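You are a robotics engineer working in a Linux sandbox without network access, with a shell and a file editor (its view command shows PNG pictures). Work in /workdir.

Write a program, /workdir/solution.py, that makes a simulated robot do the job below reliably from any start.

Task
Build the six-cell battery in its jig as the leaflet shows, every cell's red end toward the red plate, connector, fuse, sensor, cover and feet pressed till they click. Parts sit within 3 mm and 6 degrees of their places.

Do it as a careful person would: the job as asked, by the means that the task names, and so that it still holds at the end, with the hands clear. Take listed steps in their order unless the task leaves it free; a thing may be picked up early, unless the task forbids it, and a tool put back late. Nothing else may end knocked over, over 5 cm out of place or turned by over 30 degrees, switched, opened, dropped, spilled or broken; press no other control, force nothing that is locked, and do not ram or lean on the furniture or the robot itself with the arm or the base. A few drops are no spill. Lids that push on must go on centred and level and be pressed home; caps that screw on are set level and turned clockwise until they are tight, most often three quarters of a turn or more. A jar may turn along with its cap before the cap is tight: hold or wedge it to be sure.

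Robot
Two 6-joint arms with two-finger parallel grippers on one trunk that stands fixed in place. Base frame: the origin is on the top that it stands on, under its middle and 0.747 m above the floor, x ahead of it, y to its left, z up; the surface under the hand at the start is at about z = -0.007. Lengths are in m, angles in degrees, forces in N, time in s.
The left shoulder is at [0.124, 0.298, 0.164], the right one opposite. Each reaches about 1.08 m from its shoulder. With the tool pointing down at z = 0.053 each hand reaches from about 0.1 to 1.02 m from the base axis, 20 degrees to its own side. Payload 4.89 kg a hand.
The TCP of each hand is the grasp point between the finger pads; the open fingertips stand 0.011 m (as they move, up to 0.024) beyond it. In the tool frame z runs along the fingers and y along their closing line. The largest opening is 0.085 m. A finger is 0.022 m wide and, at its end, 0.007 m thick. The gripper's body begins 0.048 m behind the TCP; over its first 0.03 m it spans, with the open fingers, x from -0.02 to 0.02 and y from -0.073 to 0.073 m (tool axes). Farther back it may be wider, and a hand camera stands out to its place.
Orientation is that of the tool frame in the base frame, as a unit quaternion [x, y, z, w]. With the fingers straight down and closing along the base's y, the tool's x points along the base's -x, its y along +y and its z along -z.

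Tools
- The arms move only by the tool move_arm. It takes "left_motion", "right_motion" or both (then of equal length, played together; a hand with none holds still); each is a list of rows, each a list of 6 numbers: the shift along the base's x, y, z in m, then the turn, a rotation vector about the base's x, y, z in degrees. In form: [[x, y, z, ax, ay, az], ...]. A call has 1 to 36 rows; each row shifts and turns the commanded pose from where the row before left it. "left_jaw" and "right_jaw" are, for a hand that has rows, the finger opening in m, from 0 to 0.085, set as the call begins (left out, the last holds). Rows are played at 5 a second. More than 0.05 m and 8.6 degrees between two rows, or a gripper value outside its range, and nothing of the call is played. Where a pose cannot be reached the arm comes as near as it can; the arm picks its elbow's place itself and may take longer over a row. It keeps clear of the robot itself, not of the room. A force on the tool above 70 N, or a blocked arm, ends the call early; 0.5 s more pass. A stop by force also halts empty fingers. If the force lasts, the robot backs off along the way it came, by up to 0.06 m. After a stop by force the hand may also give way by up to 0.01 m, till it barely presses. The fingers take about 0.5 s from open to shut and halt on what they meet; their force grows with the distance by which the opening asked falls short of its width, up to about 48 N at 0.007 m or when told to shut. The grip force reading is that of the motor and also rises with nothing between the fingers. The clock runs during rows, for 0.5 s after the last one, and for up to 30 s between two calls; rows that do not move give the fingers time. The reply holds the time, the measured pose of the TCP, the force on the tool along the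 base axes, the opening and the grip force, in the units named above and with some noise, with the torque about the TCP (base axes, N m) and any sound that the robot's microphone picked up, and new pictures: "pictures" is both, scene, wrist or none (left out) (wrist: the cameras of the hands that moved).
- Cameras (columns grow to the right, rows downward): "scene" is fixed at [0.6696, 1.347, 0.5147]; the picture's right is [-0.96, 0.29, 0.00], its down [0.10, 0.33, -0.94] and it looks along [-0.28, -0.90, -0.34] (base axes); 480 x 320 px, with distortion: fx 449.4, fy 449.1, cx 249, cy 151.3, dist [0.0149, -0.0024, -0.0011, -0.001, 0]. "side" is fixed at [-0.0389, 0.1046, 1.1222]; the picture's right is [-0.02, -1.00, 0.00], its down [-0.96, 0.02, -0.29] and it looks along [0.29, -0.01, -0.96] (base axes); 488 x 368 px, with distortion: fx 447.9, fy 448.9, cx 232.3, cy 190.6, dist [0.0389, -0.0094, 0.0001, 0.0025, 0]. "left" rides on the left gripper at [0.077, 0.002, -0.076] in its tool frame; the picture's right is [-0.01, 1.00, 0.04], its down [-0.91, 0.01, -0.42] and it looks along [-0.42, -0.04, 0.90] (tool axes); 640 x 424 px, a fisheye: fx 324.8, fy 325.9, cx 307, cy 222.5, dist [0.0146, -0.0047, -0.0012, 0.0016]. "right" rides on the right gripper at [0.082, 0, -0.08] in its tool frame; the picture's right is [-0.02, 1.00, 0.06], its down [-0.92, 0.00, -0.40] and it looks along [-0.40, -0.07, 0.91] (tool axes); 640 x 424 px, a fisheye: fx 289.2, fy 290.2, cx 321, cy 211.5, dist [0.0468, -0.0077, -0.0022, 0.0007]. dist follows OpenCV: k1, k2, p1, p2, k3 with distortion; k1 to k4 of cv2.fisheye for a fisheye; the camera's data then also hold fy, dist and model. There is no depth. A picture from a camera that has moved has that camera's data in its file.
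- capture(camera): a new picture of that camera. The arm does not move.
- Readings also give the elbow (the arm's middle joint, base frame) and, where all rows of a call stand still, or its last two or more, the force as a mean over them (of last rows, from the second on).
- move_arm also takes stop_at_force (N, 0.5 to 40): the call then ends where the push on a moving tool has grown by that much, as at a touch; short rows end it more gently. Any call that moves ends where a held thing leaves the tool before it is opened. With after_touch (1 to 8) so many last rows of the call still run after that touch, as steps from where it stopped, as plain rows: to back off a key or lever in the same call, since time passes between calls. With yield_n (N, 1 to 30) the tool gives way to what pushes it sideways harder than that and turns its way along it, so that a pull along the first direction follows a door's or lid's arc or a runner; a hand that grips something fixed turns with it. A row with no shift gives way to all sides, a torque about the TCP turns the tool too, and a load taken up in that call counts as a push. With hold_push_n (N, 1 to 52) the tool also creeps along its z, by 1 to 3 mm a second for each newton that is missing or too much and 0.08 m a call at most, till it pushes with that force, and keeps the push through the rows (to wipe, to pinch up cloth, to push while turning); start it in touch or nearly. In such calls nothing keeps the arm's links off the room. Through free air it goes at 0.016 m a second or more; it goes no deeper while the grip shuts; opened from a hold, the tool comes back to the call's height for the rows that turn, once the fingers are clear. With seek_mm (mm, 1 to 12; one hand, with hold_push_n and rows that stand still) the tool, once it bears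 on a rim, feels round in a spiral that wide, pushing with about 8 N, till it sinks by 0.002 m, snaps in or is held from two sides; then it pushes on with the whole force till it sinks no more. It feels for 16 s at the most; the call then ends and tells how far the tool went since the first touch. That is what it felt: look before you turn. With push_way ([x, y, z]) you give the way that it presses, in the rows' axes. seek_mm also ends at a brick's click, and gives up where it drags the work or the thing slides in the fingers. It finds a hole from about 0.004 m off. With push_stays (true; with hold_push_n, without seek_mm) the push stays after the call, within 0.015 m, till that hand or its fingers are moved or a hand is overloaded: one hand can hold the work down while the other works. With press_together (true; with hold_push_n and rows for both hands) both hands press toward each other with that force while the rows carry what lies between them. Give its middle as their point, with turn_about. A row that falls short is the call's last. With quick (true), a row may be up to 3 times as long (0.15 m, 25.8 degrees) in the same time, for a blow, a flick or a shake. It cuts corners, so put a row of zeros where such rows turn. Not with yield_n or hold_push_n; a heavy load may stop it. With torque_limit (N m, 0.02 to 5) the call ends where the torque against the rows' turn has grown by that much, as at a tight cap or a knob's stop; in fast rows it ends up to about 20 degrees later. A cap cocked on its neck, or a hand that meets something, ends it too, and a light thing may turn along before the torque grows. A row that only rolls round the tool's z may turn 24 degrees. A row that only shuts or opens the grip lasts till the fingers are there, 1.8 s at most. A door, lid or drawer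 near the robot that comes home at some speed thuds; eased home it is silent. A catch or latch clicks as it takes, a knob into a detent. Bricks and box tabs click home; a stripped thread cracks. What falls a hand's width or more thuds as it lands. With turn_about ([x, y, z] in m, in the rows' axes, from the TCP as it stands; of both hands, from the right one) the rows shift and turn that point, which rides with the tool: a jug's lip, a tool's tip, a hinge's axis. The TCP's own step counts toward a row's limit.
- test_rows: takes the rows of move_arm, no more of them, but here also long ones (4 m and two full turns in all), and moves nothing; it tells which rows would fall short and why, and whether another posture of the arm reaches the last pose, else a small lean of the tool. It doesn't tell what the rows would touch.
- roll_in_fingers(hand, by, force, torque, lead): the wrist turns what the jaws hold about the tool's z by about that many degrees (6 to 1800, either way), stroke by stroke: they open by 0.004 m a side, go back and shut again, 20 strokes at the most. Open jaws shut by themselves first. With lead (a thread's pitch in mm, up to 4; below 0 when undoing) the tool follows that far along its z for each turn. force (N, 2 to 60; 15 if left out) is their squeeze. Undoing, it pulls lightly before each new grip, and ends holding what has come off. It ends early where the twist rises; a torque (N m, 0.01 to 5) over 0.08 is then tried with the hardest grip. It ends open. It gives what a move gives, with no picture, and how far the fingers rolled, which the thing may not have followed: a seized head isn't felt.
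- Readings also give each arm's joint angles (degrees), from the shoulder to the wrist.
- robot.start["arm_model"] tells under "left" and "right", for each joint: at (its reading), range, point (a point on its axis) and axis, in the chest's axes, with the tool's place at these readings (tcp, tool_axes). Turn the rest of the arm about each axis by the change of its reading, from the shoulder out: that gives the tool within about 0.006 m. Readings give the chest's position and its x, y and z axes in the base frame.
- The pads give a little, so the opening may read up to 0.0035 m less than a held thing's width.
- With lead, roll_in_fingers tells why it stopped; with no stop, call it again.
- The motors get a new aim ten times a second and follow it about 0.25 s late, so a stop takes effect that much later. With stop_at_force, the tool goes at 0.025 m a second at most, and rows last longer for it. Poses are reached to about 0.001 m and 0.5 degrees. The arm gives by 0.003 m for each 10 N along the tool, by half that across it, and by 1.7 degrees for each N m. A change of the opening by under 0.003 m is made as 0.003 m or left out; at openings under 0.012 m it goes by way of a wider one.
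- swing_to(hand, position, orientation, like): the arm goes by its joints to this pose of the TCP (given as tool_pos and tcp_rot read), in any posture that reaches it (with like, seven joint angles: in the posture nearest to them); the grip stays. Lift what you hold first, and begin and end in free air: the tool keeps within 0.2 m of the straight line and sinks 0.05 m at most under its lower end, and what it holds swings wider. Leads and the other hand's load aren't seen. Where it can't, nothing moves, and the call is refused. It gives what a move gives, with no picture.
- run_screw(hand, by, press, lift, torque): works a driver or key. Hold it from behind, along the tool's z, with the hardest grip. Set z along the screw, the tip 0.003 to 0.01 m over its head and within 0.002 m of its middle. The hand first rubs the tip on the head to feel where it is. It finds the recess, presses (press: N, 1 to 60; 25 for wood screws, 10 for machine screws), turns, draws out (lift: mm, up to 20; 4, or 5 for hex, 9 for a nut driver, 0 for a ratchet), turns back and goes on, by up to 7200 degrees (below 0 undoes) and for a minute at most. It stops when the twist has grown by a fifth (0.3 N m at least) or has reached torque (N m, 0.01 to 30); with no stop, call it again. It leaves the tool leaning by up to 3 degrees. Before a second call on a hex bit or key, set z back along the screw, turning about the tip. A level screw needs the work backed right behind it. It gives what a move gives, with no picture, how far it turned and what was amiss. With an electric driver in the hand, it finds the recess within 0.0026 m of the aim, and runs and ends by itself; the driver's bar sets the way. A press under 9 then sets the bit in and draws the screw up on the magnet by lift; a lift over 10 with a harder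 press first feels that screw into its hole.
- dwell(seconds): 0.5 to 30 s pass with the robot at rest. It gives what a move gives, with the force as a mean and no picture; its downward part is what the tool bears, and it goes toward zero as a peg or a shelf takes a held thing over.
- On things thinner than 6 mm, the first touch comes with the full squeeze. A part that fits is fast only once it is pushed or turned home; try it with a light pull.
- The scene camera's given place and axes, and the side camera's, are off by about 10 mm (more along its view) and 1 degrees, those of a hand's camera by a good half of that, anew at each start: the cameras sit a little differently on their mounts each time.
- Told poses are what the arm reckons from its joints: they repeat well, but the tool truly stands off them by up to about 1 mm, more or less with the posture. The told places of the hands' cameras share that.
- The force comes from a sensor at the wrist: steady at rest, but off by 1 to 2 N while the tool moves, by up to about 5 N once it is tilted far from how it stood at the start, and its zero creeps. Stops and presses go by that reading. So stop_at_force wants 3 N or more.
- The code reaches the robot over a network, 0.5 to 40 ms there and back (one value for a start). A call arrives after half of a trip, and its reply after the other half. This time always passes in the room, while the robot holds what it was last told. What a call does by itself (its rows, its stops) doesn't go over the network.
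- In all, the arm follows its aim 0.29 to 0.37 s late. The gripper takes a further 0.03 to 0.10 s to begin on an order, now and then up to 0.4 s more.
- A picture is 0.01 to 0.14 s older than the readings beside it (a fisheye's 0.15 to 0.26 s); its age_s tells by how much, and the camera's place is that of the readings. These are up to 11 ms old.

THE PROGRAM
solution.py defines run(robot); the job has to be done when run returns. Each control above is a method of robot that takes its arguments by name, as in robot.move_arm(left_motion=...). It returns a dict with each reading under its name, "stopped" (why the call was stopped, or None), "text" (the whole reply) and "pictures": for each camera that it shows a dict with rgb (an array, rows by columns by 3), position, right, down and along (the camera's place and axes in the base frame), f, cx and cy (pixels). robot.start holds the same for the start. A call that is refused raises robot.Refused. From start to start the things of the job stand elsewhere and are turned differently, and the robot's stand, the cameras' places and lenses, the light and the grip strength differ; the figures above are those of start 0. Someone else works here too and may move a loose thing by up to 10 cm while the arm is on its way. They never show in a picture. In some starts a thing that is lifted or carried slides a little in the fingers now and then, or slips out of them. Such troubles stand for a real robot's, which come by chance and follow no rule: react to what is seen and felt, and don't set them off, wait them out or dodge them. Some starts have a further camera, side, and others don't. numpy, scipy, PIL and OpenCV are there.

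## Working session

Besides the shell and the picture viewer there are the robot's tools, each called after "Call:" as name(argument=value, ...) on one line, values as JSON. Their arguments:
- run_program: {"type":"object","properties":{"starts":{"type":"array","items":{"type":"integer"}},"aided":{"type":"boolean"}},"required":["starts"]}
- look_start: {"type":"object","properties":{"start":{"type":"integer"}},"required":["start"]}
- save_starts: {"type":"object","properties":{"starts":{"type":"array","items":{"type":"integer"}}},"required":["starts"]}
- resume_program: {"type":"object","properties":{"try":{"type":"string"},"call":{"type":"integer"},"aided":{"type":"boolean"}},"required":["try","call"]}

Start 0 reads:
time: 0.0
left_tool_pos: [0.445, 0.4688, 0.2613]
left_tcp_rot: [0.001, 1.0, -0.001, -0.001]
left_contact_force: [0.0, 0.0, 0.0]
left_ft_torque: [0.0, 0.0, 0.0]
left_opening: 0.0853
left_grasp_force: 0.0
left_joint angles: [-27.5, -16.6, 0.0, 116.6, 99.8, 89.9, -27.5]
left_elbow: [-0.044, 0.3581, 0.5709]
right_tool_pos: [0.4744, 0.0169, 0.2517]
right_tcp_rot: [0.0, 1.0, 0.0, 0.001]
right_contact_force: [0.0, 0.0, 0.0]
right_ft_torque: [0.0, 0.0, 0.0]
right_opening: 0.0853
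right_grasp_force: 0.0
right_joint angles: [33.7, 14.1, 0.0, 88.0, 102.2, 90.0, 33.6]
right_elbow: [0.143, -0.357, 0.5761]
chest position: [0.0001, -0.0, 0.1638]
chest axes: [[1.0, 0.0, 0.0], [0.0, 1.0, 0.0], [0.0, 0.0, 1.0]]
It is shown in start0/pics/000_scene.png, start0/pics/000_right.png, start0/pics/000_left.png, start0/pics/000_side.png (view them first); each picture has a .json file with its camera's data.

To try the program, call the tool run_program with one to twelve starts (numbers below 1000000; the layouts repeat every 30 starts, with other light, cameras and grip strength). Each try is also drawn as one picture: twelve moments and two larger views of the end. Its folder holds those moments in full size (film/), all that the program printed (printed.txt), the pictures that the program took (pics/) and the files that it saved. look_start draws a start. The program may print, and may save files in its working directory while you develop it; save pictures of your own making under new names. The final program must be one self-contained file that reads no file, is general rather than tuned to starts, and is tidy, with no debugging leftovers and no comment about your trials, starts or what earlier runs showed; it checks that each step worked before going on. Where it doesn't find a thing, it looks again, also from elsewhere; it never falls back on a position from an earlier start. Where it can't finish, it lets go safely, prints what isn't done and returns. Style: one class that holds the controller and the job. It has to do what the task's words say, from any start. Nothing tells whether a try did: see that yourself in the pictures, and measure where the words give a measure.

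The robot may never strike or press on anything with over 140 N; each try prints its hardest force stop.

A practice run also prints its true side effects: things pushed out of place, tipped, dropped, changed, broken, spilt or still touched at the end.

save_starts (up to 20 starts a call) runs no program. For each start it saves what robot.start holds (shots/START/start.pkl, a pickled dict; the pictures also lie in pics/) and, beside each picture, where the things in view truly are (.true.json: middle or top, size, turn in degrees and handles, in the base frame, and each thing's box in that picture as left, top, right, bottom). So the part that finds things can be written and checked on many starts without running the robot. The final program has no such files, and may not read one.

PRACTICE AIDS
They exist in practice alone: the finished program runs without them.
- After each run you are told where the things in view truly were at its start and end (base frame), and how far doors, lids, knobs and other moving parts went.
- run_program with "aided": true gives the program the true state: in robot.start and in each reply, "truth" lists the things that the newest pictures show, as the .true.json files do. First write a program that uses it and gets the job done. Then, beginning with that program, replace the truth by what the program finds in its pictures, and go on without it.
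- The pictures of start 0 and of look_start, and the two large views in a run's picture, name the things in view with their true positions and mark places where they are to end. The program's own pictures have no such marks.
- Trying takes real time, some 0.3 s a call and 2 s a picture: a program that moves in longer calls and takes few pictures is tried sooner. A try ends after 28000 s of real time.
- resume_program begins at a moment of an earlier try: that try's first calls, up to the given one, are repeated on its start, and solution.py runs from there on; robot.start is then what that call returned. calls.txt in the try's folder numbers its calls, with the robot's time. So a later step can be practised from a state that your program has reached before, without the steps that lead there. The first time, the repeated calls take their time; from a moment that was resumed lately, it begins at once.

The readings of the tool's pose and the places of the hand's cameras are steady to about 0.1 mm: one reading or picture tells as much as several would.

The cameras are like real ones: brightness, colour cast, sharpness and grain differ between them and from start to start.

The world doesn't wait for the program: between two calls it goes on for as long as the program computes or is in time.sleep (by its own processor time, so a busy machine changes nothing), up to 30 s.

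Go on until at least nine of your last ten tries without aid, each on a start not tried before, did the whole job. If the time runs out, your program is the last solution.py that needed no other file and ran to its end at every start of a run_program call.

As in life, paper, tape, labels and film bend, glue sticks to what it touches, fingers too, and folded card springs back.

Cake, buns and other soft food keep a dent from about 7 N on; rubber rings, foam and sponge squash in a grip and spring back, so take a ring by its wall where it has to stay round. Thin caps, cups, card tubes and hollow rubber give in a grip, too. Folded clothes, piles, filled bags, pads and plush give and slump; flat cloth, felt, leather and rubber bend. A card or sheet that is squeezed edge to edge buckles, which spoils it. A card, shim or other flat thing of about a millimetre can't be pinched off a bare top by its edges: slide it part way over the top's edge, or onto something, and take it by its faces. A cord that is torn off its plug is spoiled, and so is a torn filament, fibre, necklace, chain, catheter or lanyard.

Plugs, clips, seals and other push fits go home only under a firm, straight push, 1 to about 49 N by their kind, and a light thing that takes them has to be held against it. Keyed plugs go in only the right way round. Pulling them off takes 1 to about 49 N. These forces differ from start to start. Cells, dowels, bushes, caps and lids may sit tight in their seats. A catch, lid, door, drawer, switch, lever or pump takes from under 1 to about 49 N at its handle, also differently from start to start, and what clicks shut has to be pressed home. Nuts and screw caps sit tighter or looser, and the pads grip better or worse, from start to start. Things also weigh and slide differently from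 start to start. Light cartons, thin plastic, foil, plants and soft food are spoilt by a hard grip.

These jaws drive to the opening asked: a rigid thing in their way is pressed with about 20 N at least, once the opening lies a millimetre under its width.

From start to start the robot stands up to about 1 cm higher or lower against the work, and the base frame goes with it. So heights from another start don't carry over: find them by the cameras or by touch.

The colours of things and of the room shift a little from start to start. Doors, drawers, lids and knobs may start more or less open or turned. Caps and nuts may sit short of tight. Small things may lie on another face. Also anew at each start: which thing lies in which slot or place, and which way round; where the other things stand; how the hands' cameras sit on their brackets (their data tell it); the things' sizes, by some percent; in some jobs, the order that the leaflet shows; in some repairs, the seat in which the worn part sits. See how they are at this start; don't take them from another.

```bash
cd /workdir; ls -laR . | head -60; nproc; free -g; python3 -c "import cv2, scipy, numpy; print(cv2.__version__, scipy.__version__, numpy.__version__)"; cat start0/pics/*.json
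```

```text
.:
total 16
drwxr-xr-x  4 agent agent 4096 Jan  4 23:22 .
drwxr-xr-x 22 root  root  4096 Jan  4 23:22 ..
drwxr-xr-x  2 agent agent 4096 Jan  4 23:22 pics
drwxr-xr-x  3 agent agent 4096 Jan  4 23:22 start0

./pics:
total 8
drwxr-xr-x 2 agent agent 4096 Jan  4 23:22 .
drwxr-xr-x 4 agent agent 4096 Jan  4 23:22 ..

./start0:
total 12
drwxr-xr-x 3 agent agent 4096 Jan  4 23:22 .
drwxr-xr-x 4 agent agent 4096 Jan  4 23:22 ..
drwxr-xr-x 2 agent agent 4096 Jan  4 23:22 pics

./start0/pics:
total 1196
drwxr-xr-x 2 agent agent   4096 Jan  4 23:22 .
drwxr-xr-x 3 agent agent   4096 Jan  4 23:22 ..
-rw-r--r-- 1 agent agent    274 Jan  1  1970 000_left.json
-rw-r--r-- 1 agent agent 315427 Jan  1  1970 000_left.png
-rw-r--r-- 1 agent agent    272 Jan  1  1970 000_right.json
-rw-r--r-- 1 agent agent 393985 Jan  1  1970 000_right.png
-rw-r--r-- 1 agent agent    276 Jan  1  1970 000_scene.json
-rw-r--r-- 1 agent agent 227239 Jan  1  1970 000_scene.png
-rw-r--r-- 1 agent agent    277 Jan  1  1970 000_side.json
-rw-r--r-- 1 agent agent 251382 Jan  1  1970 000_side.png
2
               total        used        free      shared  buff/cache   available
Mem:               3           0           3           0           0           3
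Swap:              0           0           0
4.12.0 1.16.1 2.3.5
{"position": [0.3685, 0.4713, 0.3386], "right": [0.0133, 0.9991, -0.0417], "down": [0.906, 0.0057, 0.4231], "along": [0.423, -0.0434, -0.9051], "f": 324.8, "cx": 307.0, "cy": 222.5, "fy": 325.9, "dist": [0.0146, -0.0047, -0.0012, 0.0016], "model": "fisheye", "age_s": 0.202}{"position": [0.392, 0.0172, 0.3309], "right": [0.0257, 0.9977, -0.0629], "down": [0.9149, 0.0019, 0.4038], "along": [0.403, -0.068, -0.9127], "f": 289.2, "cx": 321.0, "cy": 211.5, "fy": 290.2, "dist": [0.0468, -0.0077, -0.0022, 0.0007], "model": "fisheye", "age_s": 0.24}{"position": [0.6696, 1.347, 0.5147], "right": [-0.9557, 0.2945, 0.0], "down": [0.1012, 0.3284, -0.9391], "along": [-0.2766, -0.8974, -0.3437], "f": 449.4, "cx": 249.0, "cy": 151.3, "fy": 449.1, "dist": [0.0149, -0.0024, -0.0011, -0.001, 0], "model": "radial", "age_s": 0.125}{"position": [-0.0389, 0.1046, 1.1222], "right": [-0.0173, -0.9999, 0.0], "down": [-0.9562, 0.0165, -0.2922], "along": [0.2921, -0.005, -0.9564], "f": 447.9, "cx": 232.3, "cy": 190.6, "fy": 448.9, "dist": [0.0389, -0.0094, 0.0001, 0.0025, 0], "model": "radial", "age_s": 0.111}
```

View /workdir/start0/pics/000_scene.png

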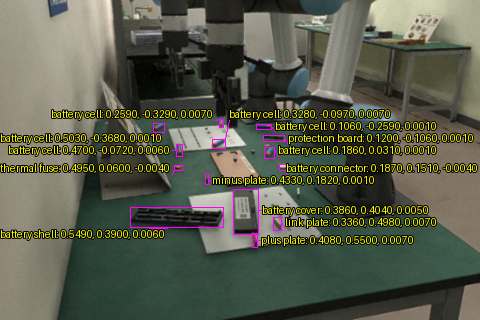

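View /workdir/start0/pics/000_right.png

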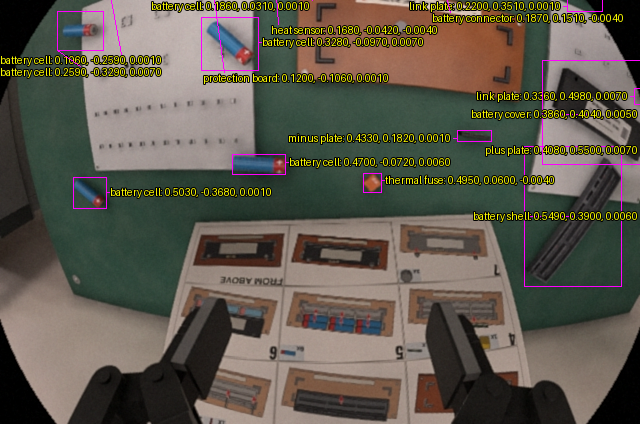

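View /workdir/start0/pics/000_left.png

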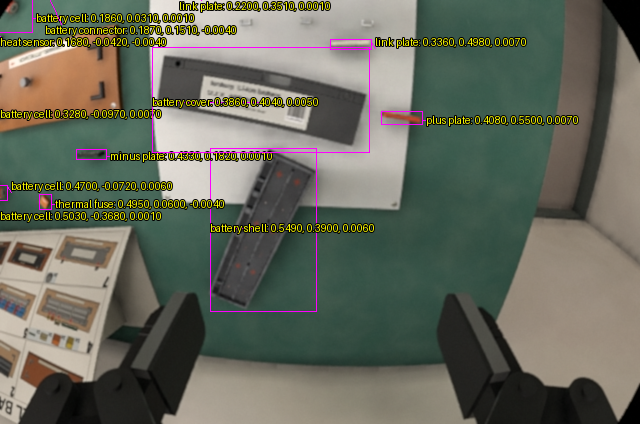

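View /workdir/start0/pics/000_side.png

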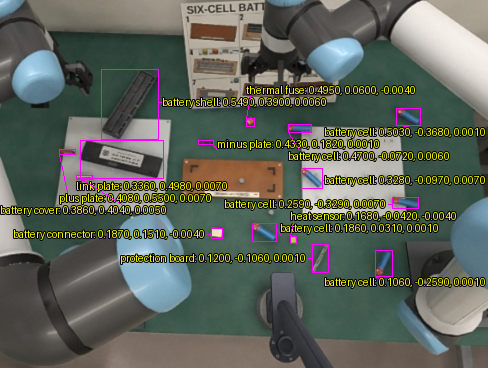

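Call:
save_starts(starts=[0,1,2,3,4,5,6,7,8,9,10,11,12,13,14,15,16,17,18,19])

```text
shots/0: start.pkl, pics/000_scene.true.json, pics/000_right.true.json, pics/000_left.true.json, pics/000_side.true.json
shots/1: start.pkl, pics/000_scene.true.json, pics/000_right.true.json, pics/000_left.true.json, pics/000_side.true.json
shots/2: start.pkl, pics/000_scene.true.json, pics/000_right.true.json, pics/000_left.true.json, pics/000_side.true.json
shots/3: start.pkl, pics/000_scene.true.json, pics/000_right.true.json, pics/000_left.true.json, pics/000_side.true.json
shots/4: start.pkl, pics/000_scene.true.json, pics/000_right.true.json, pics/000_left.true.json, pics/000_side.true.json
shots/5: start.pkl, pics/000_scene.true.json, pics/000_right.true.json, pics/000_left.true.json, pics/000_side.true.json
shots/6: start.pkl, pics/000_scene.true.json, pics/000_right.true.json, pics/000_left.true.json, pics/000_side.true.json
shots/7: start.pkl, pics/000_scene.true.json, pics/000_right.true.json, pics/000_left.true.json, pics/000_side.true.json
shots/8: start.pkl, pics/000_scene.true.json, pics/000_right.true.json, pics/000_left.true.json, pics/000_side.true.json
shots/9: start.pkl, pics/000_scene.true.json, pics/000_right.true.json, pics/000_left.true.json, pics/000_side.true.json
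shots/10: start.pkl, pics/000_scene.true.json, pics/000_right.true.json, pics/000_left.true.json, pics/000_side.true.json
shots/11: start.pkl, pics/000_scene.true.json, pics/000_right.true.json, pics/000_left.true.json, pics/000_side.true.json
shots/12: start.pkl, pics/000_scene.true.json, pics/000_right.true.json, pics/000_left.true.json, pics/000_side.true.json
shots/13: start.pkl, pics/000_scene.true.json, pics/000_right.true.json, pics/000_left.true.json, pics/000_side.true.json
shots/14: start.pkl, pics/000_scene.true.json, pics/000_right.true.json, pics/000_left.true.json, pics/000_side.true.json
shots/15: start.pkl, pics/000_scene.true.json, pics/000_right.true.json, pics/000_left.true.json, pics/000_side.true.json
shots/16: start.pkl, pics/000_scene.true.json, pics/000_right.true.json, pics/000_left.true.json, pics/000_side.true.json
shots/17: start.pkl, pics/000_scene.true.json, pics/000_right.true.json, pics/000_left.true.json, pics/000_side.true.json
shots/18: start.pkl, pics/000_scene.true.json, pics/000_right.true.json, pics/000_left.true.json, pics/000_side.true.json
shots/19: start.pkl, pics/000_scene.true.json, pics/000_right.true.json, pics/000_left.true.json, pics/000_side.true.json
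```

Call:
save_starts(starts=[20,21,22,23,24,25,26,27,28,29])

```text
shots/20: start.pkl, pics/000_scene.true.json, pics/000_right.true.json, pics/000_left.true.json, pics/000_side.true.json
shots/21: start.pkl, pics/000_scene.true.json, pics/000_right.true.json, pics/000_left.true.json, pics/000_side.true.json
shots/22: start.pkl, pics/000_scene.true.json, pics/000_right.true.json, pics/000_left.true.json, pics/000_side.true.json
shots/23: start.pkl, pics/000_scene.true.json, pics/000_right.true.json, pics/000_left.true.json, pics/000_side.true.json
shots/24: start.pkl, pics/000_scene.true.json, pics/000_right.true.json, pics/000_left.true.json, pics/000_side.true.json
shots/25: start.pkl, pics/000_scene.true.json, pics/000_right.true.json, pics/000_left.true.json, pics/000_side.true.json
shots/26: start.pkl, pics/000_scene.true.json, pics/000_right.true.json, pics/000_left.true.json, pics/000_side.true.json
shots/27: start.pkl, pics/000_scene.true.json, pics/000_right.true.json, pics/000_left.true.json, pics/000_side.true.json
shots/28: start.pkl, pics/000_scene.true.json, pics/000_right.true.json, pics/000_left.true.json, pics/000_side.true.json
shots/29: start.pkl, pics/000_scene.true.json, pics/000_right.true.json, pics/000_left.true.json, pics/000_side.true.json
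```

```bash
cd /workdir; ls -R shots/0; cat shots/0/pics/000_side.true.json; echo; python3 -c "
import pickle
d=pickle.load(open('shots/0/start.pkl','rb'))
for k,v in d.items():
    if k=='pictures':
        for c,p in v.items(): print(c,{a:(b if a!='rgb' else b.shape) for a,b in p.items()})
    else: print(k,':',v)
"
```

```text
shots/0:
pics
start.pkl

shots/0/pics:
000_left.json
000_left.png
000_left.true.json
000_right.json
000_right.png
000_right.true.json
000_scene.json
000_scene.png
000_scene.true.json
000_side.json
000_side.png
000_side.true.json
{"time_s": 0.0, "things": [{"name": "battery shell", "centre": [0.549, 0.39, 0.006], "size": [0.212, 0.055, 0.018], "yaw": 153.0, "tilt": 2, "foot_top_z": [-0.007, 0.019], "box": [101, 69, 158, 139]}, {"name": "minus plate", "centre": [0.433, 0.182, 0.001], "size": [0.005, 0.038, 0.016], "yaw": -5.0, "tilt": 0, "foot_top_z": [-0.007, 0.009], "box": [198, 140, 213, 144]}, {"name": "link plate", "centre": [0.336, 0.498, 0.007], "size": [0.005, 0.038, 0.016], "yaw": -177.0, "tilt": 0, "foot_top_z": [-0.001, 0.015], "box": [76, 175, 92, 179]}, {"name": "link plate", "centre": [0.22, 0.351, 0.001], "size": [0.005, 0.038, 0.016], "yaw": -22.0, "tilt": 0, "foot_top_z": [-0.007, 0.009]}, {"name": "plus plate", "centre": [0.408, 0.55, 0.007], "size": [0.005, 0.038, 0.016], "yaw": -7.0, "tilt": 0, "foot_top_z": [-0.001, 0.015], "box": [59, 149, 75, 154]}, {"name": "battery cell", "centre": [0.186, 0.031, 0.001], "size": [0.061, 0.017, 0.017], "yaw": 56.0, "tilt": 0, "foot_top_z": [-0.007, 0.01], "box": [252, 223, 276, 241]}, {"name": "battery cell", "centre": [0.106, -0.259, 0.001], "size": [0.061, 0.017, 0.017], "yaw": 149.0, "tilt": 0, "foot_top_z": [-0.007, 0.01], "box": [375, 250, 392, 276]}, {"name": "battery cell", "centre":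 [0.503, -0.368, 0.001], "size": [0.061, 0.017, 0.017], "yaw": 53.0, "tilt": 0, "foot_top_z": [-0.007, 0.01], "box": [396, 108, 420, 125]}, {"name": "battery cell", "centre": [0.328, -0.097, 0.007], "size": [0.061, 0.017, 0.017], "yaw": 44.0, "tilt": 0, "foot_top_z": [-0.002, 0.016], "box": [301, 168, 322, 188]}, {"name": "battery cell", "centre": [0.259, -0.329, 0.007], "size": [0.061, 0.017, 0.017], "yaw": 75.0, "tilt": 0, "foot_top_z": [-0.002, 0.016], "box": [392, 197, 418, 208]}, {"name": "battery cell", "centre": [0.47, -0.072, 0.006], "size": [0.061, 0.017, 0.017], "yaw": 82.0, "tilt": 9, "foot_top_z": [-0.007, 0.019], "box": [288, 124, 311, 132]}, {"name": "protection board", "centre": [0.12, -0.106, 0.001], "size": [0.075, 0.007, 0.017], "yaw": 149.0, "tilt": 0, "foot_top_z": [-0.007, 0.01], "box": [312, 244, 328, 272]}, {"name": "battery connector", "centre": [0.187, 0.151, -0.004], "size": [0.026, 0.007, 0.02], "yaw": -98.0, "tilt": 90, "foot_top_z": [-0.007, 0.0], "box": [211, 228, 222, 238]}, {"name": "thermal fuse", "centre": [0.495, 0.06, -0.004], "size": [0.015, 0.007, 0.017], "yaw": -139.0, "tilt": 90, "foot_top_z": [-0.007, 0.0], "box": [246, 118, 254, 126]}, {"name": "heat sensor", "centre": [0.168, -0.042, -0.004], "size": [0.011, 0.007, 0.017], "yaw": 91.0, "tilt": 90, "foot_top_z": [-0.007, 0.0], "box": [290, 236, 296, 243]}, {"name": "battery cover", "centre": [0.386, 0.404, 0.005], "size": [0.212, 0.055, 0.012], "yaw": 75.0, "tilt": 0, "foot_top_z": [-0.001, 0.01], "box": [80, 140, 163, 178]}]}
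stopped : None
text : time: 0.0
left_tool_pos: [0.445, 0.4688, 0.2613]
left_tcp_rot: [0.001, 1.0, -0.001, -0.001]
left_contact_force: [0.0, 0.0, 0.0]
left_ft_torque: [0.0, 0.0, 0.0]
left_opening: 0.0853
left_grasp_force: 0.0
left_joint angles: [-27.5, -16.6, 0.0, 116.6, 99.8, 89.9, -27.5]
left_elbow: [-0.044, 0.3581, 0.5709]
right_tool_pos: [0.4744, 0.0169, 0.2517]
right_tcp_rot: [0.0, 1.0, 0.0, 0.001]
right_contact_force: [0.0, 0.0, 0.0]
right_ft_torque: [0.0, 0.0, 0.0]
right_opening: 0.0853
right_grasp_force: 0.0
right_joint angles: [33.7, 14.1, 0.0, 88.0, 102.2, 90.0, 33.6]
right_elbow: [0.143, -0.357, 0.5761]
chest position: [0.0001, -0.0, 0.1638]
chest axes: [[1.0, 0.0, 0.0], [0.0, 1.0, 0.0], [0.0, 0.0, 1.0]]
time : 0.0
left_tool_pos : [0.445, 0.4688, 0.2613]
left_tcp_rot : [0.001, 1.0, -0.001, -0.001]
left_contact_force : [0.0, 0.0, 0.0]
left_ft_torque : [0.0, 0.0, 0.0]
left_opening : 0.0853
left_grasp_force : 0.0
left_joint angles : [-27.5, -16.6, 0.0, 116.6, 99.8, 89.9, -27.5]
left_elbow : [-0.044, 0.3581, 0.5709]
right_tool_pos : [0.4744, 0.0169, 0.2517]
right_tcp_rot : [0.0, 1.0, 0.0, 0.001]
right_contact_force : [0.0, 0.0, 0.0]
right_ft_torque : [0.0, 0.0, 0.0]
right_opening : 0.0853
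right_grasp_force : 0.0
right_joint angles : [33.7, 14.1, 0.0, 88.0, 102.2, 90.0, 33.6]
right_elbow : [0.143, -0.357, 0.5761]
chest position : [0.0001, -0.0, 0.1638]
chest axes : [[1.0, 0.0, 0.0], [0.0, 1.0, 0.0], [0.0, 0.0, 1.0]]
scene {'position': array([0.6696, 1.347 , 0.5147]), 'right': array([-0.9557,  0.2945,  0.    ]), 'down': array([ 0.1012,  0.3284, -0.9391]), 'along': array([-0.2766, -0.8974, -0.3437]), 'f': 449.4, 'cx': 249.0, 'cy': 151.3, 'fy': 449.1, 'dist': array([ 0.0149, -0.0024, -0.0011, -0.001 ,  0.    ]), 'model': 'radial', 'age_s': 0.125, 'rgb': (320, 480, 3)}
right {'position': array([0.392 , 0.0172, 0.3309]), 'right': array([ 0.0257,  0.9977, -0.0629]), 'down': array([0.9149, 0.0019, 0.4038]), 'along': array([ 0.403 , -0.068 , -0.9127]), 'f': 289.2, 'cx': 321.0, 'cy': 211.5, 'fy': 290.2, 'dist': array([ 0.0468, -0.0077, -0.0022,  0.0007]), 'model': 'fisheye', 'age_s': 0.24, 'rgb': (424, 640, 3)}
left {'position': array([0.3685, 0.4713, 0.3386]), 'right': array([ 0.0133,  0.9991, -0.0417]), 'down': array([0.906 , 0.0057, 0.4231]), 'along': array([ 0.423 , -0.0434, -0.9051]), 'f': 324.8, 'cx': 307.0, 'cy': 222.5, 'fy': 325.9, 'dist': array([ 0.0146, -0.0047, -0.0012,  0.0016]), 'model': 'fisheye', 'age_s': 0.202, 'rgb': (424, 640, 3)}
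side {'position': array([-0.0389,  0.1046,  1.1222]), 'right': array([-0.0173, -0.9999,  0.    ]), 'down': array([-0.9562,  0.0165, -0.2922]), 'along': array([ 0.2921, -0.005 , -0.9564]), 'f': 447.9, 'cx': 232.3, 'cy': 190.6, 'fy': 448.9, 'dist': array([ 0.0389, -0.0094,  0.0001,  0.0025,  0.    ]), 'model': 'radial', 'age_s': 0.111, 'rgb': (368, 488, 3)}
arm_model : {'left': {'at': [-27.48, -16.58, 0.0, 116.56, 99.82, 89.94, -27.53], 'range': [[-170.0, 170.0], [-95.0, 112.0], [0.0, 0.0], [2.0, 164.0], [-66.0, 273.0], [-170.0, 170.0], [-175.0, 175.0]], 'point': [[0.06, 0.42, 0.0], [0.1237, 0.2976, 0.0], [0.1237, 0.2976, 0.0], [-0.0444, 0.3578, 0.4074], [0.2981, 0.536, 0.3395], [0.3567, 0.4233, 0.3395], [0.4453, 0.4692, 0.2392]], 'axis': [[0.0, 0.0, -1.0], [-0.4614, 0.8872, 0.0], [0.0, 0.0, 0.0], [-0.4614, 0.8872, 0.0], [0.4614, -0.8872, 0.0], [0.8872, 0.4614, -0.0027], [0.0019, 0.0022, 1.0]], 'slides': [False, False, False, False, False, False, False], 'tcp': [0.445, 0.4689, 0.0972], 'tool_axes': [[-1.0, 0.0009, 0.0019], [0.0009, 1.0, -0.0022], [-0.0019, -0.0022, -1.0]]}, 'right': {'at': [33.65, 14.13, 0.0, 88.02, 102.22, 90.01, 33.64], 'range': [[-170.0, 170.0], [-95.0, 112.0], [0.0, 0.0], [2.0, 164.0], [-66.0, 273.0], [-170.0, 170.0], [-175.0, 175.0]], 'point': [[0.06, -0.42, 0.0], [-0.0165, -0.3051, 0.0], [-0.0165, -0.3051, 0.0], [0.1425, -0.3567, 0.4122], [0.4615, -0.1443, 0.3296], [0.3911, -0.0386, 0.3296], [0.4745, 0.0169, 0.2298]], 'axis': [[0.0, 0.0, 1.0], [-0.5541, 0.8324, 0.0], [0.0, 0.0, 0.0], [-0.5541, 0.8324, 0.0], [0.5541, -0.8324, 0.0], [-0.8324, -0.5541, -0.0011], [0.0011, 0.0004, -1.0]], 'slides': [False, False, False, False, False, False, False], 'tcp': [0.4746, 0.0169, 0.0877], 'tool_axes': [[-1.0, -0.0003, -0.0011], [-0.0003, 1.0, 0.0004], [0.0011, 0.0004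, -1.0]]}}
```

```bash
cd /workdir; mkdir -p v; cat > mont.py <<'E'
import cv2,numpy as np,sys
def mont(ims,cols,scale=1.0):
    ims=[cv2.resize(i,None,fx=scale,fy=scale,interpolation=cv2.INTER_CUBIC if scale>1 else cv2.INTER_AREA) for i in ims]
    h=max(i.shape[0] for i in ims);w=max(i.shape[1] for i in ims)
    rows=(len(ims)+cols-1)//cols
    o=np.zeros((rows*h,cols*w,3),np.uint8)
    for k,i in enumerate(ims):
        o[k//cols*h:k//cols*h+i.shape[0],k%cols*w:k%cols*w+i.shape[1]]=i
    return o
E
python3 -c "
from mont import *
import os
for g in range(3):
    ims=[cv2.imread(f'shots/{s}/pics/000_side.png') for s in range(g*10,g*10+10) if os.path.exists(f'shots/{s}/pics/000_side.png')]
    print(len(ims),[i.shape for i in ims])
    cv2.imwrite(f'v/side{g}.png',mont(ims,4))
cv2.imwrite('v/a.png',mont([cv2.imread('shots/0/pics/000_side.png')],1,3))
cv2.imwrite('v/b.png',mont([cv2.imread('shots/0/pics/000_right.png')[::-1,::-1]],1,2.5))
"
python3 - <<'E'
import json,glob
for s in range(30):
    T={}
    for f in glob.glob(f'/workdir/shots/{s}/pics/*.true.json'):
        for t in json.load(open(f))['things']:
            T[(t['name'],tuple(t['centre']))]=t
    if s<4:
      print(s)
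      for k,t in sorted(T.items()): print('  ',{a:b for a,b in t.items() if a!='box'})
    else: print(s,len(T),sorted(set(k[0] for k in T)))
E
```

```text
10 [(368, 488, 3), (368, 488, 3), (368, 488, 3), (368, 488, 3), (368, 488, 3), (368, 488, 3), (368, 488, 3), (368, 488, 3), (368, 488, 3), (368, 488, 3)]
10 [(368, 488, 3), (368, 488, 3), (368, 488, 3), (368, 488, 3), (368, 488, 3), (368, 488, 3), (368, 488, 3), (368, 488, 3), (368, 488, 3), (368, 488, 3)]
10 [(368, 488, 3), (368, 488, 3), (368, 488, 3), (368, 488, 3), (368, 488, 3), (368, 488, 3), (368, 488, 3), (368, 488, 3), (368, 488, 3), (368, 488, 3)]
0
   {'name': 'battery cell', 'centre': [0.106, -0.259, 0.001], 'size': [0.061, 0.017, 0.017], 'yaw': 149.0, 'tilt': 0, 'foot_top_z': [-0.007, 0.01]}
   {'name': 'battery cell', 'centre': [0.186, 0.031, 0.001], 'size': [0.061, 0.017, 0.017], 'yaw': 56.0, 'tilt': 0, 'foot_top_z': [-0.007, 0.01]}
   {'name': 'battery cell', 'centre': [0.259, -0.329, 0.007], 'size': [0.061, 0.017, 0.017], 'yaw': 75.0, 'tilt': 0, 'foot_top_z': [-0.002, 0.016]}
   {'name': 'battery cell', 'centre': [0.328, -0.097, 0.007], 'size': [0.061, 0.017, 0.017], 'yaw': 44.0, 'tilt': 0, 'foot_top_z': [-0.002, 0.016]}
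   {'name': 'battery cell', 'centre': [0.47, -0.072, 0.006], 'size': [0.061, 0.017, 0.017], 'yaw': 82.0, 'tilt': 9, 'foot_top_z': [-0.007, 0.019]}
   {'name': 'battery cell', 'centre': [0.503, -0.368, 0.001], 'size': [0.061, 0.017, 0.017], 'yaw': 53.0, 'tilt': 0, 'foot_top_z': [-0.007, 0.01]}
   {'name': 'battery connector', 'centre': [0.187, 0.151, -0.004], 'size': [0.026, 0.007, 0.02], 'yaw': -98.0, 'tilt': 90, 'foot_top_z': [-0.007, 0.0]}
   {'name': 'battery cover', 'centre': [0.386, 0.404, 0.005], 'size': [0.212, 0.055, 0.012], 'yaw': 75.0, 'tilt': 0, 'foot_top_z': [-0.001, 0.01]}
   {'name': 'battery shell', 'centre': [0.549, 0.39, 0.006], 'size': [0.212, 0.055, 0.018], 'yaw': 153.0, 'tilt': 2, 'foot_top_z': [-0.007, 0.019]}
   {'name': 'heat sensor', 'centre': [0.168, -0.042, -0.004], 'size': [0.011, 0.007, 0.017], 'yaw': 91.0, 'tilt': 90, 'foot_top_z': [-0.007, 0.0]}
   {'name': 'link plate', 'centre': [0.22, 0.351, 0.001], 'size': [0.005, 0.038, 0.016], 'yaw': -22.0, 'tilt': 0, 'foot_top_z': [-0.007, 0.009]}
   {'name': 'link plate', 'centre': [0.336, 0.498, 0.007], 'size': [0.005, 0.038, 0.016], 'yaw': -177.0, 'tilt': 0, 'foot_top_z': [-0.001, 0.015]}
   {'name': 'minus plate', 'centre': [0.433, 0.182, 0.001], 'size': [0.005, 0.038, 0.016], 'yaw': -5.0, 'tilt': 0, 'foot_top_z': [-0.007, 0.009]}
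   {'name': 'plus plate', 'centre': [0.408, 0.55, 0.007], 'size': [0.005, 0.038, 0.016], 'yaw': -7.0, 'tilt': 0, 'foot_top_z': [-0.001, 0.015]}
   {'name': 'protection board', 'centre': [0.12, -0.106, 0.001], 'size': [0.075, 0.007, 0.017], 'yaw': 149.0, 'tilt': 0, 'foot_top_z': [-0.007, 0.01]}
   {'name': 'thermal fuse', 'centre': [0.495, 0.06, -0.004], 'size': [0.015, 0.007, 0.017], 'yaw': -139.0, 'tilt': 90, 'foot_top_z': [-0.007, 0.0]}
1
   {'name': 'battery cell', 'centre': [0.179, -0.214, 0.015], 'size': [0.067, 0.019, 0.019], 'yaw': -111.0, 'tilt': 0, 'foot_top_z': [0.006, 0.025]}
   {'name': 'battery cell', 'centre': [0.224, -0.478, 0.015], 'size': [0.067, 0.019, 0.019], 'yaw': 136.0, 'tilt': 0, 'foot_top_z': [0.006, 0.025]}
   {'name': 'battery cell', 'centre': [0.238, -0.347, 0.015], 'size': [0.067, 0.019, 0.019], 'yaw': 5.0, 'tilt': 0, 'foot_top_z': [0.006, 0.025]}
   {'name': 'battery cell', 'centre': [0.369, 0.008, 0.009], 'size': [0.067, 0.019, 0.019], 'yaw': -95.0, 'tilt': 0, 'foot_top_z': [0.0, 0.018]}
   {'name': 'battery cell', 'centre': [0.491, -0.314, 0.009], 'size': [0.067, 0.019, 0.019], 'yaw': -140.0, 'tilt': 0, 'foot_top_z': [0.0, 0.018]}
   {'name': 'battery cell', 'centre': [0.514, -0.41, 0.009], 'size': [0.067, 0.019, 0.019], 'yaw': -76.0, 'tilt': 84, 'foot_top_z': [-0.001, 0.019]}
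   {'name': 'battery connector', 'centre': [0.129, 0.031, 0.004], 'size': [0.029, 0.008, 0.022], 'yaw': 150.0, 'tilt': 90, 'foot_top_z': [0.0, 0.008]}
   {'name': 'battery cover', 'centre': [0.38, 0.331, 0.012], 'size': [0.233, 0.06, 0.013], 'yaw': -69.0, 'tilt': 0, 'foot_top_z': [0.006, 0.018]}
   {'name': 'battery shell', 'centre': [0.267, 0.282, 0.015], 'size': [0.233, 0.06, 0.02], 'yaw': -92.0, 'tilt': 0, 'foot_top_z': [0.006, 0.025]}
   {'name': 'heat sensor', 'centre': [0.282, -0.246, 0.01], 'size': [0.012, 0.008, 0.018], 'yaw': 37.0, 'tilt': 90, 'foot_top_z': [0.006, 0.014]}
   {'name': 'link plate', 'centre': [0.033, 0.139, 0.008], 'size': [0.005, 0.042, 0.018], 'yaw': 33.0, 'tilt': 0, 'foot_top_z': [0.0, 0.017]}
   {'name': 'link plate', 'centre': [0.231, -0.414, 0.015], 'size': [0.005, 0.042, 0.018], 'yaw': 163.0, 'tilt': 0, 'foot_top_z': [0.006, 0.023]}
   {'name': 'minus plate', 'centre': [0.389, 0.116, 0.008], 'size': [0.005, 0.042, 0.018], 'yaw': 2.0, 'tilt': 0, 'foot_top_z': [0.0, 0.017]}
   {'name': 'plus plate', 'centre': [0.14, 0.304, 0.014], 'size': [0.005, 0.042, 0.018], 'yaw': -126.0, 'tilt': 0, 'foot_top_z': [0.006, 0.023]}
   {'name': 'protection board', 'centre': [0.426, -0.538, 0.009], 'size': [0.083, 0.008, 0.019], 'yaw': 102.0, 'tilt': 0, 'foot_top_z': [0.0, 0.018]}
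   {'name': 'thermal fuse', 'centre': [0.276, -0.201, 0.01], 'size': [0.017, 0.008, 0.018], 'yaw': 159.0, 'tilt': 90, 'foot_top_z': [0.006, 0.014]}
2
   {'name': 'battery cell', 'centre': [0.21, -0.053, 0.002], 'size': [0.063, 0.018, 0.018], 'yaw': 78.0, 'tilt': 0, 'foot_top_z': [-0.006, 0.011]}
   {'name': 'battery cell', 'centre': [0.257, -0.369, 0.008], 'size': [0.063, 0.018, 0.018], 'yaw': -68.0, 'tilt': 0, 'foot_top_z': [-0.001, 0.017]}
   {'name': 'battery cell', 'centre': [0.278, -0.09, 0.002], 'size': [0.063, 0.018, 0.018], 'yaw': -162.0, 'tilt': 23, 'foot_top_z': [-0.009, 0.014]}
   {'name': 'battery cell', 'centre': [0.385, -0.467, 0.002], 'size': [0.063, 0.018, 0.018], 'yaw': -115.0, 'tilt': 0, 'foot_top_z': [-0.006, 0.011]}
   {'name': 'battery cell', 'centre': [0.435, 0.112, 0.002], 'size': [0.063, 0.018, 0.018], 'yaw': 135.0, 'tilt': 0, 'foot_top_z': [-0.006, 0.011]}
   {'name': 'battery cell', 'centre': [0.466, -0.427, 0.002], 'size': [0.063, 0.018, 0.018], 'yaw': -145.0, 'tilt': 139, 'foot_top_z': [-0.01, 0.015]}
   {'name': 'battery connector', 'centre': [0.297, -0.178, 0.003], 'size': [0.027, 0.008, 0.02], 'yaw': -2.0, 'tilt': 90, 'foot_top_z': [-0.001, 0.007]}
   {'name': 'battery cover', 'centre': [0.318, 0.543, 0.003], 'size': [0.217, 0.056, 0.012], 'yaw': 170.0, 'tilt': 6, 'foot_top_z': [-0.006, 0.012]}
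   {'name': 'battery shell', 'centre': [0.432, 0.364, 0.009], 'size': [0.217, 0.056, 0.018], 'yaw': 52.0, 'tilt': 0, 'foot_top_z': [0.0, 0.018]}
   {'name': 'heat sensor', 'centre': [0.207, -0.456, -0.003], 'size': [0.012, 0.008, 0.017], 'yaw': -102.0, 'tilt': 90, 'foot_top_z': [-0.006, 0.001]}
   {'name': 'link plate', 'centre': [0.222, 0.158, 0.002], 'size': [0.005, 0.039, 0.016], 'yaw': 167.0, 'tilt': 0, 'foot_top_z': [-0.006, 0.01]}
   {'name': 'link plate', 'centre': [0.34, 0.394, 0.008], 'size': [0.005, 0.039, 0.016], 'yaw': -145.0, 'tilt': 0, 'foot_top_z': [0.0, 0.016]}
   {'name': 'minus plate', 'centre': [0.184, 0.235, 0.002], 'size': [0.005, 0.039, 0.016], 'yaw': 50.0, 'tilt': 0, 'foot_top_z': [-0.006, 0.01]}
   {'name': 'plus plate', 'centre': [0.249, 0.42, 0.002], 'size': [0.005, 0.039, 0.016], 'yaw': -36.0, 'tilt': 0, 'foot_top_z': [-0.006, 0.01]}
   {'name': 'protection board', 'centre': [0.438, -0.028, 0.002], 'size': [0.077, 0.008, 0.017], 'yaw': 106.0, 'tilt': 0, 'foot_top_z': [-0.006, 0.011]}
   {'name': 'thermal fuse', 'centre': [0.11, -0.108, -0.003], 'size': [0.015, 0.008, 0.017], 'yaw': -49.0, 'tilt': 90, 'foot_top_z': [-0.006, 0.001]}
3
   {'name': 'battery cell', 'centre': [0.086, -0.175, 0.004], 'size': [0.061, 0.017, 0.017], 'yaw': 97.0, 'tilt': 0, 'foot_top_z': [-0.004, 0.013]}
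   {'name': 'battery cell', 'centre': [0.171, 0.05, 0.004], 'size': [0.061, 0.017, 0.017], 'yaw': -131.0, 'tilt': 0, 'foot_top_z': [-0.004, 0.013]}
   {'name': 'battery cell', 'centre': [0.234, -0.163, 0.004], 'size': [0.061, 0.017, 0.017], 'yaw': -176.0, 'tilt': 0, 'foot_top_z': [-0.004, 0.013]}
   {'name': 'battery cell', 'centre': [0.352, -0.546, 0.004], 'size': [0.061, 0.017, 0.017], 'yaw': -15.0, 'tilt': 0, 'foot_top_z': [-0.004, 0.013]}
   {'name': 'battery cell', 'centre': [0.373, -0.071, 0.004], 'size': [0.061, 0.017, 0.017], 'yaw': -60.0, 'tilt': 0, 'foot_top_z': [-0.004, 0.013]}
   {'name': 'battery cell', 'centre': [0.48, -0.4, 0.004], 'size': [0.061, 0.017, 0.017], 'yaw': 169.0, 'tilt': 0, 'foot_top_z': [-0.004, 0.013]}
   {'name': 'battery connector', 'centre': [0.349, -0.189, 0.0], 'size': [0.026, 0.007, 0.02], 'yaw': 65.0, 'tilt': 90, 'foot_top_z': [-0.004, 0.003]}
   {'name': 'battery cover', 'centre': [0.483, 0.186, 0.006], 'size': [0.21, 0.054, 0.011], 'yaw': -112.0, 'tilt': 7, 'foot_top_z': [-0.004, 0.015]}
   {'name': 'battery shell', 'centre': [0.402, 0.31, 0.011], 'size': [0.21, 0.054, 0.018], 'yaw': 72.0, 'tilt': 0, 'foot_top_z': [0.002, 0.02]}
   {'name': 'heat sensor', 'centre': [0.361, -0.302, 0.004], 'size': [0.011, 0.007, 0.016], 'yaw': -103.0, 'tilt': 43, 'foot_top_z': [-0.005, 0.012]}
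   {'name': 'link plate', 'centre': [0.293, 0.316, 0.01], 'size': [0.005, 0.037, 0.016], 'yaw': 75.0, 'tilt': 0, 'foot_top_z': [0.002, 0.018]}
   {'name': 'link plate', 'centre': [0.306, 0.161, 0.01], 'size': [0.005, 0.037, 0.016], 'yaw': 89.0, 'tilt': 0, 'foot_top_z': [0.002, 0.018]}
   {'name': 'minus plate', 'centre': [0.439, 0.03, 0.004], 'size': [0.005, 0.037, 0.016], 'yaw': -114.0, 'tilt': 0, 'foot_top_z': [-0.004, 0.012]}
   {'name': 'plus plate', 'centre': [0.219, 0.374, 0.004], 'size': [0.005, 0.037, 0.016], 'yaw': -66.0, 'tilt': 0, 'foot_top_z': [-0.004, 0.012]}
   {'name': 'protection board', 'centre': [0.294, -0.386, 0.01], 'size': [0.075, 0.007, 0.017], 'yaw': -29.0, 'tilt': 0, 'foot_top_z': [0.002, 0.018]}
   {'name': 'thermal fuse', 'centre': [0.079, -0.009, 0.0], 'size': [0.015, 0.007, 0.016], 'yaw': 120.0, 'tilt': 90, 'foot_top_z': [-0.004, 0.003]}
4 16 ['battery cell', 'battery connector', 'battery cover', 'battery shell', 'heat sensor', 'link plate', 'minus plate', 'plus plate', 'protection board', 'thermal fuse']
5 16 ['battery cell', 'battery connector', 'battery cover', 'battery shell', 'heat sensor', 'link plate', 'minus plate', 'plus plate', 'protection board', 'thermal fuse']
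6 16 ['battery cell', 'battery connector', 'battery cover', 'battery shell', 'heat sensor', 'link plate', 'minus plate', 'plus plate', 'protection board', 'thermal fuse']
7 16 ['battery cell', 'battery connector', 'battery cover', 'battery shell', 'heat sensor', 'link plate', 'minus plate', 'plus plate', 'protection board', 'thermal fuse']
8 16 ['battery cell', 'battery connector', 'battery cover', 'battery shell', 'heat sensor', 'link plate', 'minus plate', 'plus plate', 'protection board', 'thermal fuse']
9 16 ['battery cell', 'battery connector', 'battery cover', 'battery shell', 'heat sensor', 'link plate', 'minus plate', 'plus plate', 'protection board', 'rubber foot', 'thermal fuse']
10 16 ['battery cell', 'battery connector', 'battery cover', 'battery shell', 'heat sensor', 'link plate', 'plus plate', 'protection board', 'rubber foot', 'thermal fuse']
11 16 ['battery cell', 'battery connector', 'battery cover', 'battery shell', 'heat sensor', 'link plate', 'minus plate', 'plus plate', 'protection board', 'thermal fuse']
12 16 ['battery cell', 'battery connector', 'battery cover', 'battery shell', 'heat sensor', 'link plate', 'minus plate', 'plus plate', 'protection board', 'thermal fuse']
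13 16 ['battery cell', 'battery connector', 'battery cover', 'battery shell', 'heat sensor', 'link plate', 'minus plate', 'plus plate', 'protection board', 'thermal fuse']
14 16 ['battery cell', 'battery connector', 'battery cover', 'battery shell', 'heat sensor', 'link plate', 'minus plate', 'plus plate', 'protection board', 'thermal fuse']
15 16 ['battery cell', 'battery connector', 'battery cover', 'battery shell', 'heat sensor', 'link plate', 'minus plate', 'plus plate', 'protection board', 'thermal fuse']
16 16 ['battery cell', 'battery connector', 'battery cover', 'battery shell', 'heat sensor', 'link plate', 'minus plate', 'plus plate', 'protection board', 'thermal fuse']
17 16 ['battery cell', 'battery connector', 'battery cover', 'battery shell', 'heat sensor', 'link plate', 'minus plate', 'plus plate', 'protection board', 'thermal fuse']
18 16 ['battery cell', 'battery connector', 'battery cover', 'battery shell', 'heat sensor', 'link plate', 'minus plate', 'plus plate', 'protection board', 'thermal fuse']
19 16 ['battery cell', 'battery connector', 'battery cover', 'battery shell', 'heat sensor', 'link plate', 'minus plate', 'plus plate', 'protection board', 'thermal fuse']
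20 16 ['battery cell', 'battery connector', 'battery cover', 'battery shell', 'heat sensor', 'link plate', 'minus plate', 'plus plate', 'protection board', 'thermal fuse']
21 16 ['battery cell', 'battery connector', 'battery cover', 'battery shell', 'heat sensor', 'link plate', 'minus plate', 'plus plate', 'protection board', 'thermal fuse']
22 16 ['battery cell', 'battery connector', 'battery cover', 'battery shell', 'heat sensor', 'link plate', 'minus plate', 'plus plate', 'protection board', 'thermal fuse']
23 16 ['battery cell', 'battery connector', 'battery cover', 'battery shell', 'heat sensor', 'link plate', 'minus plate', 'plus plate', 'protection board', 'thermal fuse']
24 16 ['battery cell', 'battery connector', 'battery cover', 'battery shell', 'heat sensor', 'link plate', 'minus plate', 'plus plate', 'protection board', 'thermal fuse']
25 16 ['battery cell', 'battery connector', 'battery cover', 'battery shell', 'heat sensor', 'link plate', 'minus plate', 'plus plate', 'protection board', 'thermal fuse']
26 16 ['battery cell', 'battery connector', 'battery cover', 'battery shell', 'heat sensor', 'link plate', 'minus plate', 'plus plate', 'protection board', 'thermal fuse']
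27 16 ['battery cell', 'battery connector', 'battery cover', 'battery shell', 'heat sensor', 'link plate', 'minus plate', 'plus plate', 'protection board', 'thermal fuse']
28 16 ['battery cell', 'battery connector', 'battery cover', 'battery shell', 'heat sensor', 'link plate', 'minus plate', 'plus plate', 'protection board', 'thermal fuse']
29 16 ['battery cell', 'battery connector', 'battery cover', 'battery shell', 'heat sensor', 'link plate', 'minus plate', 'plus plate', 'protection board', 'thermal fuse']
```

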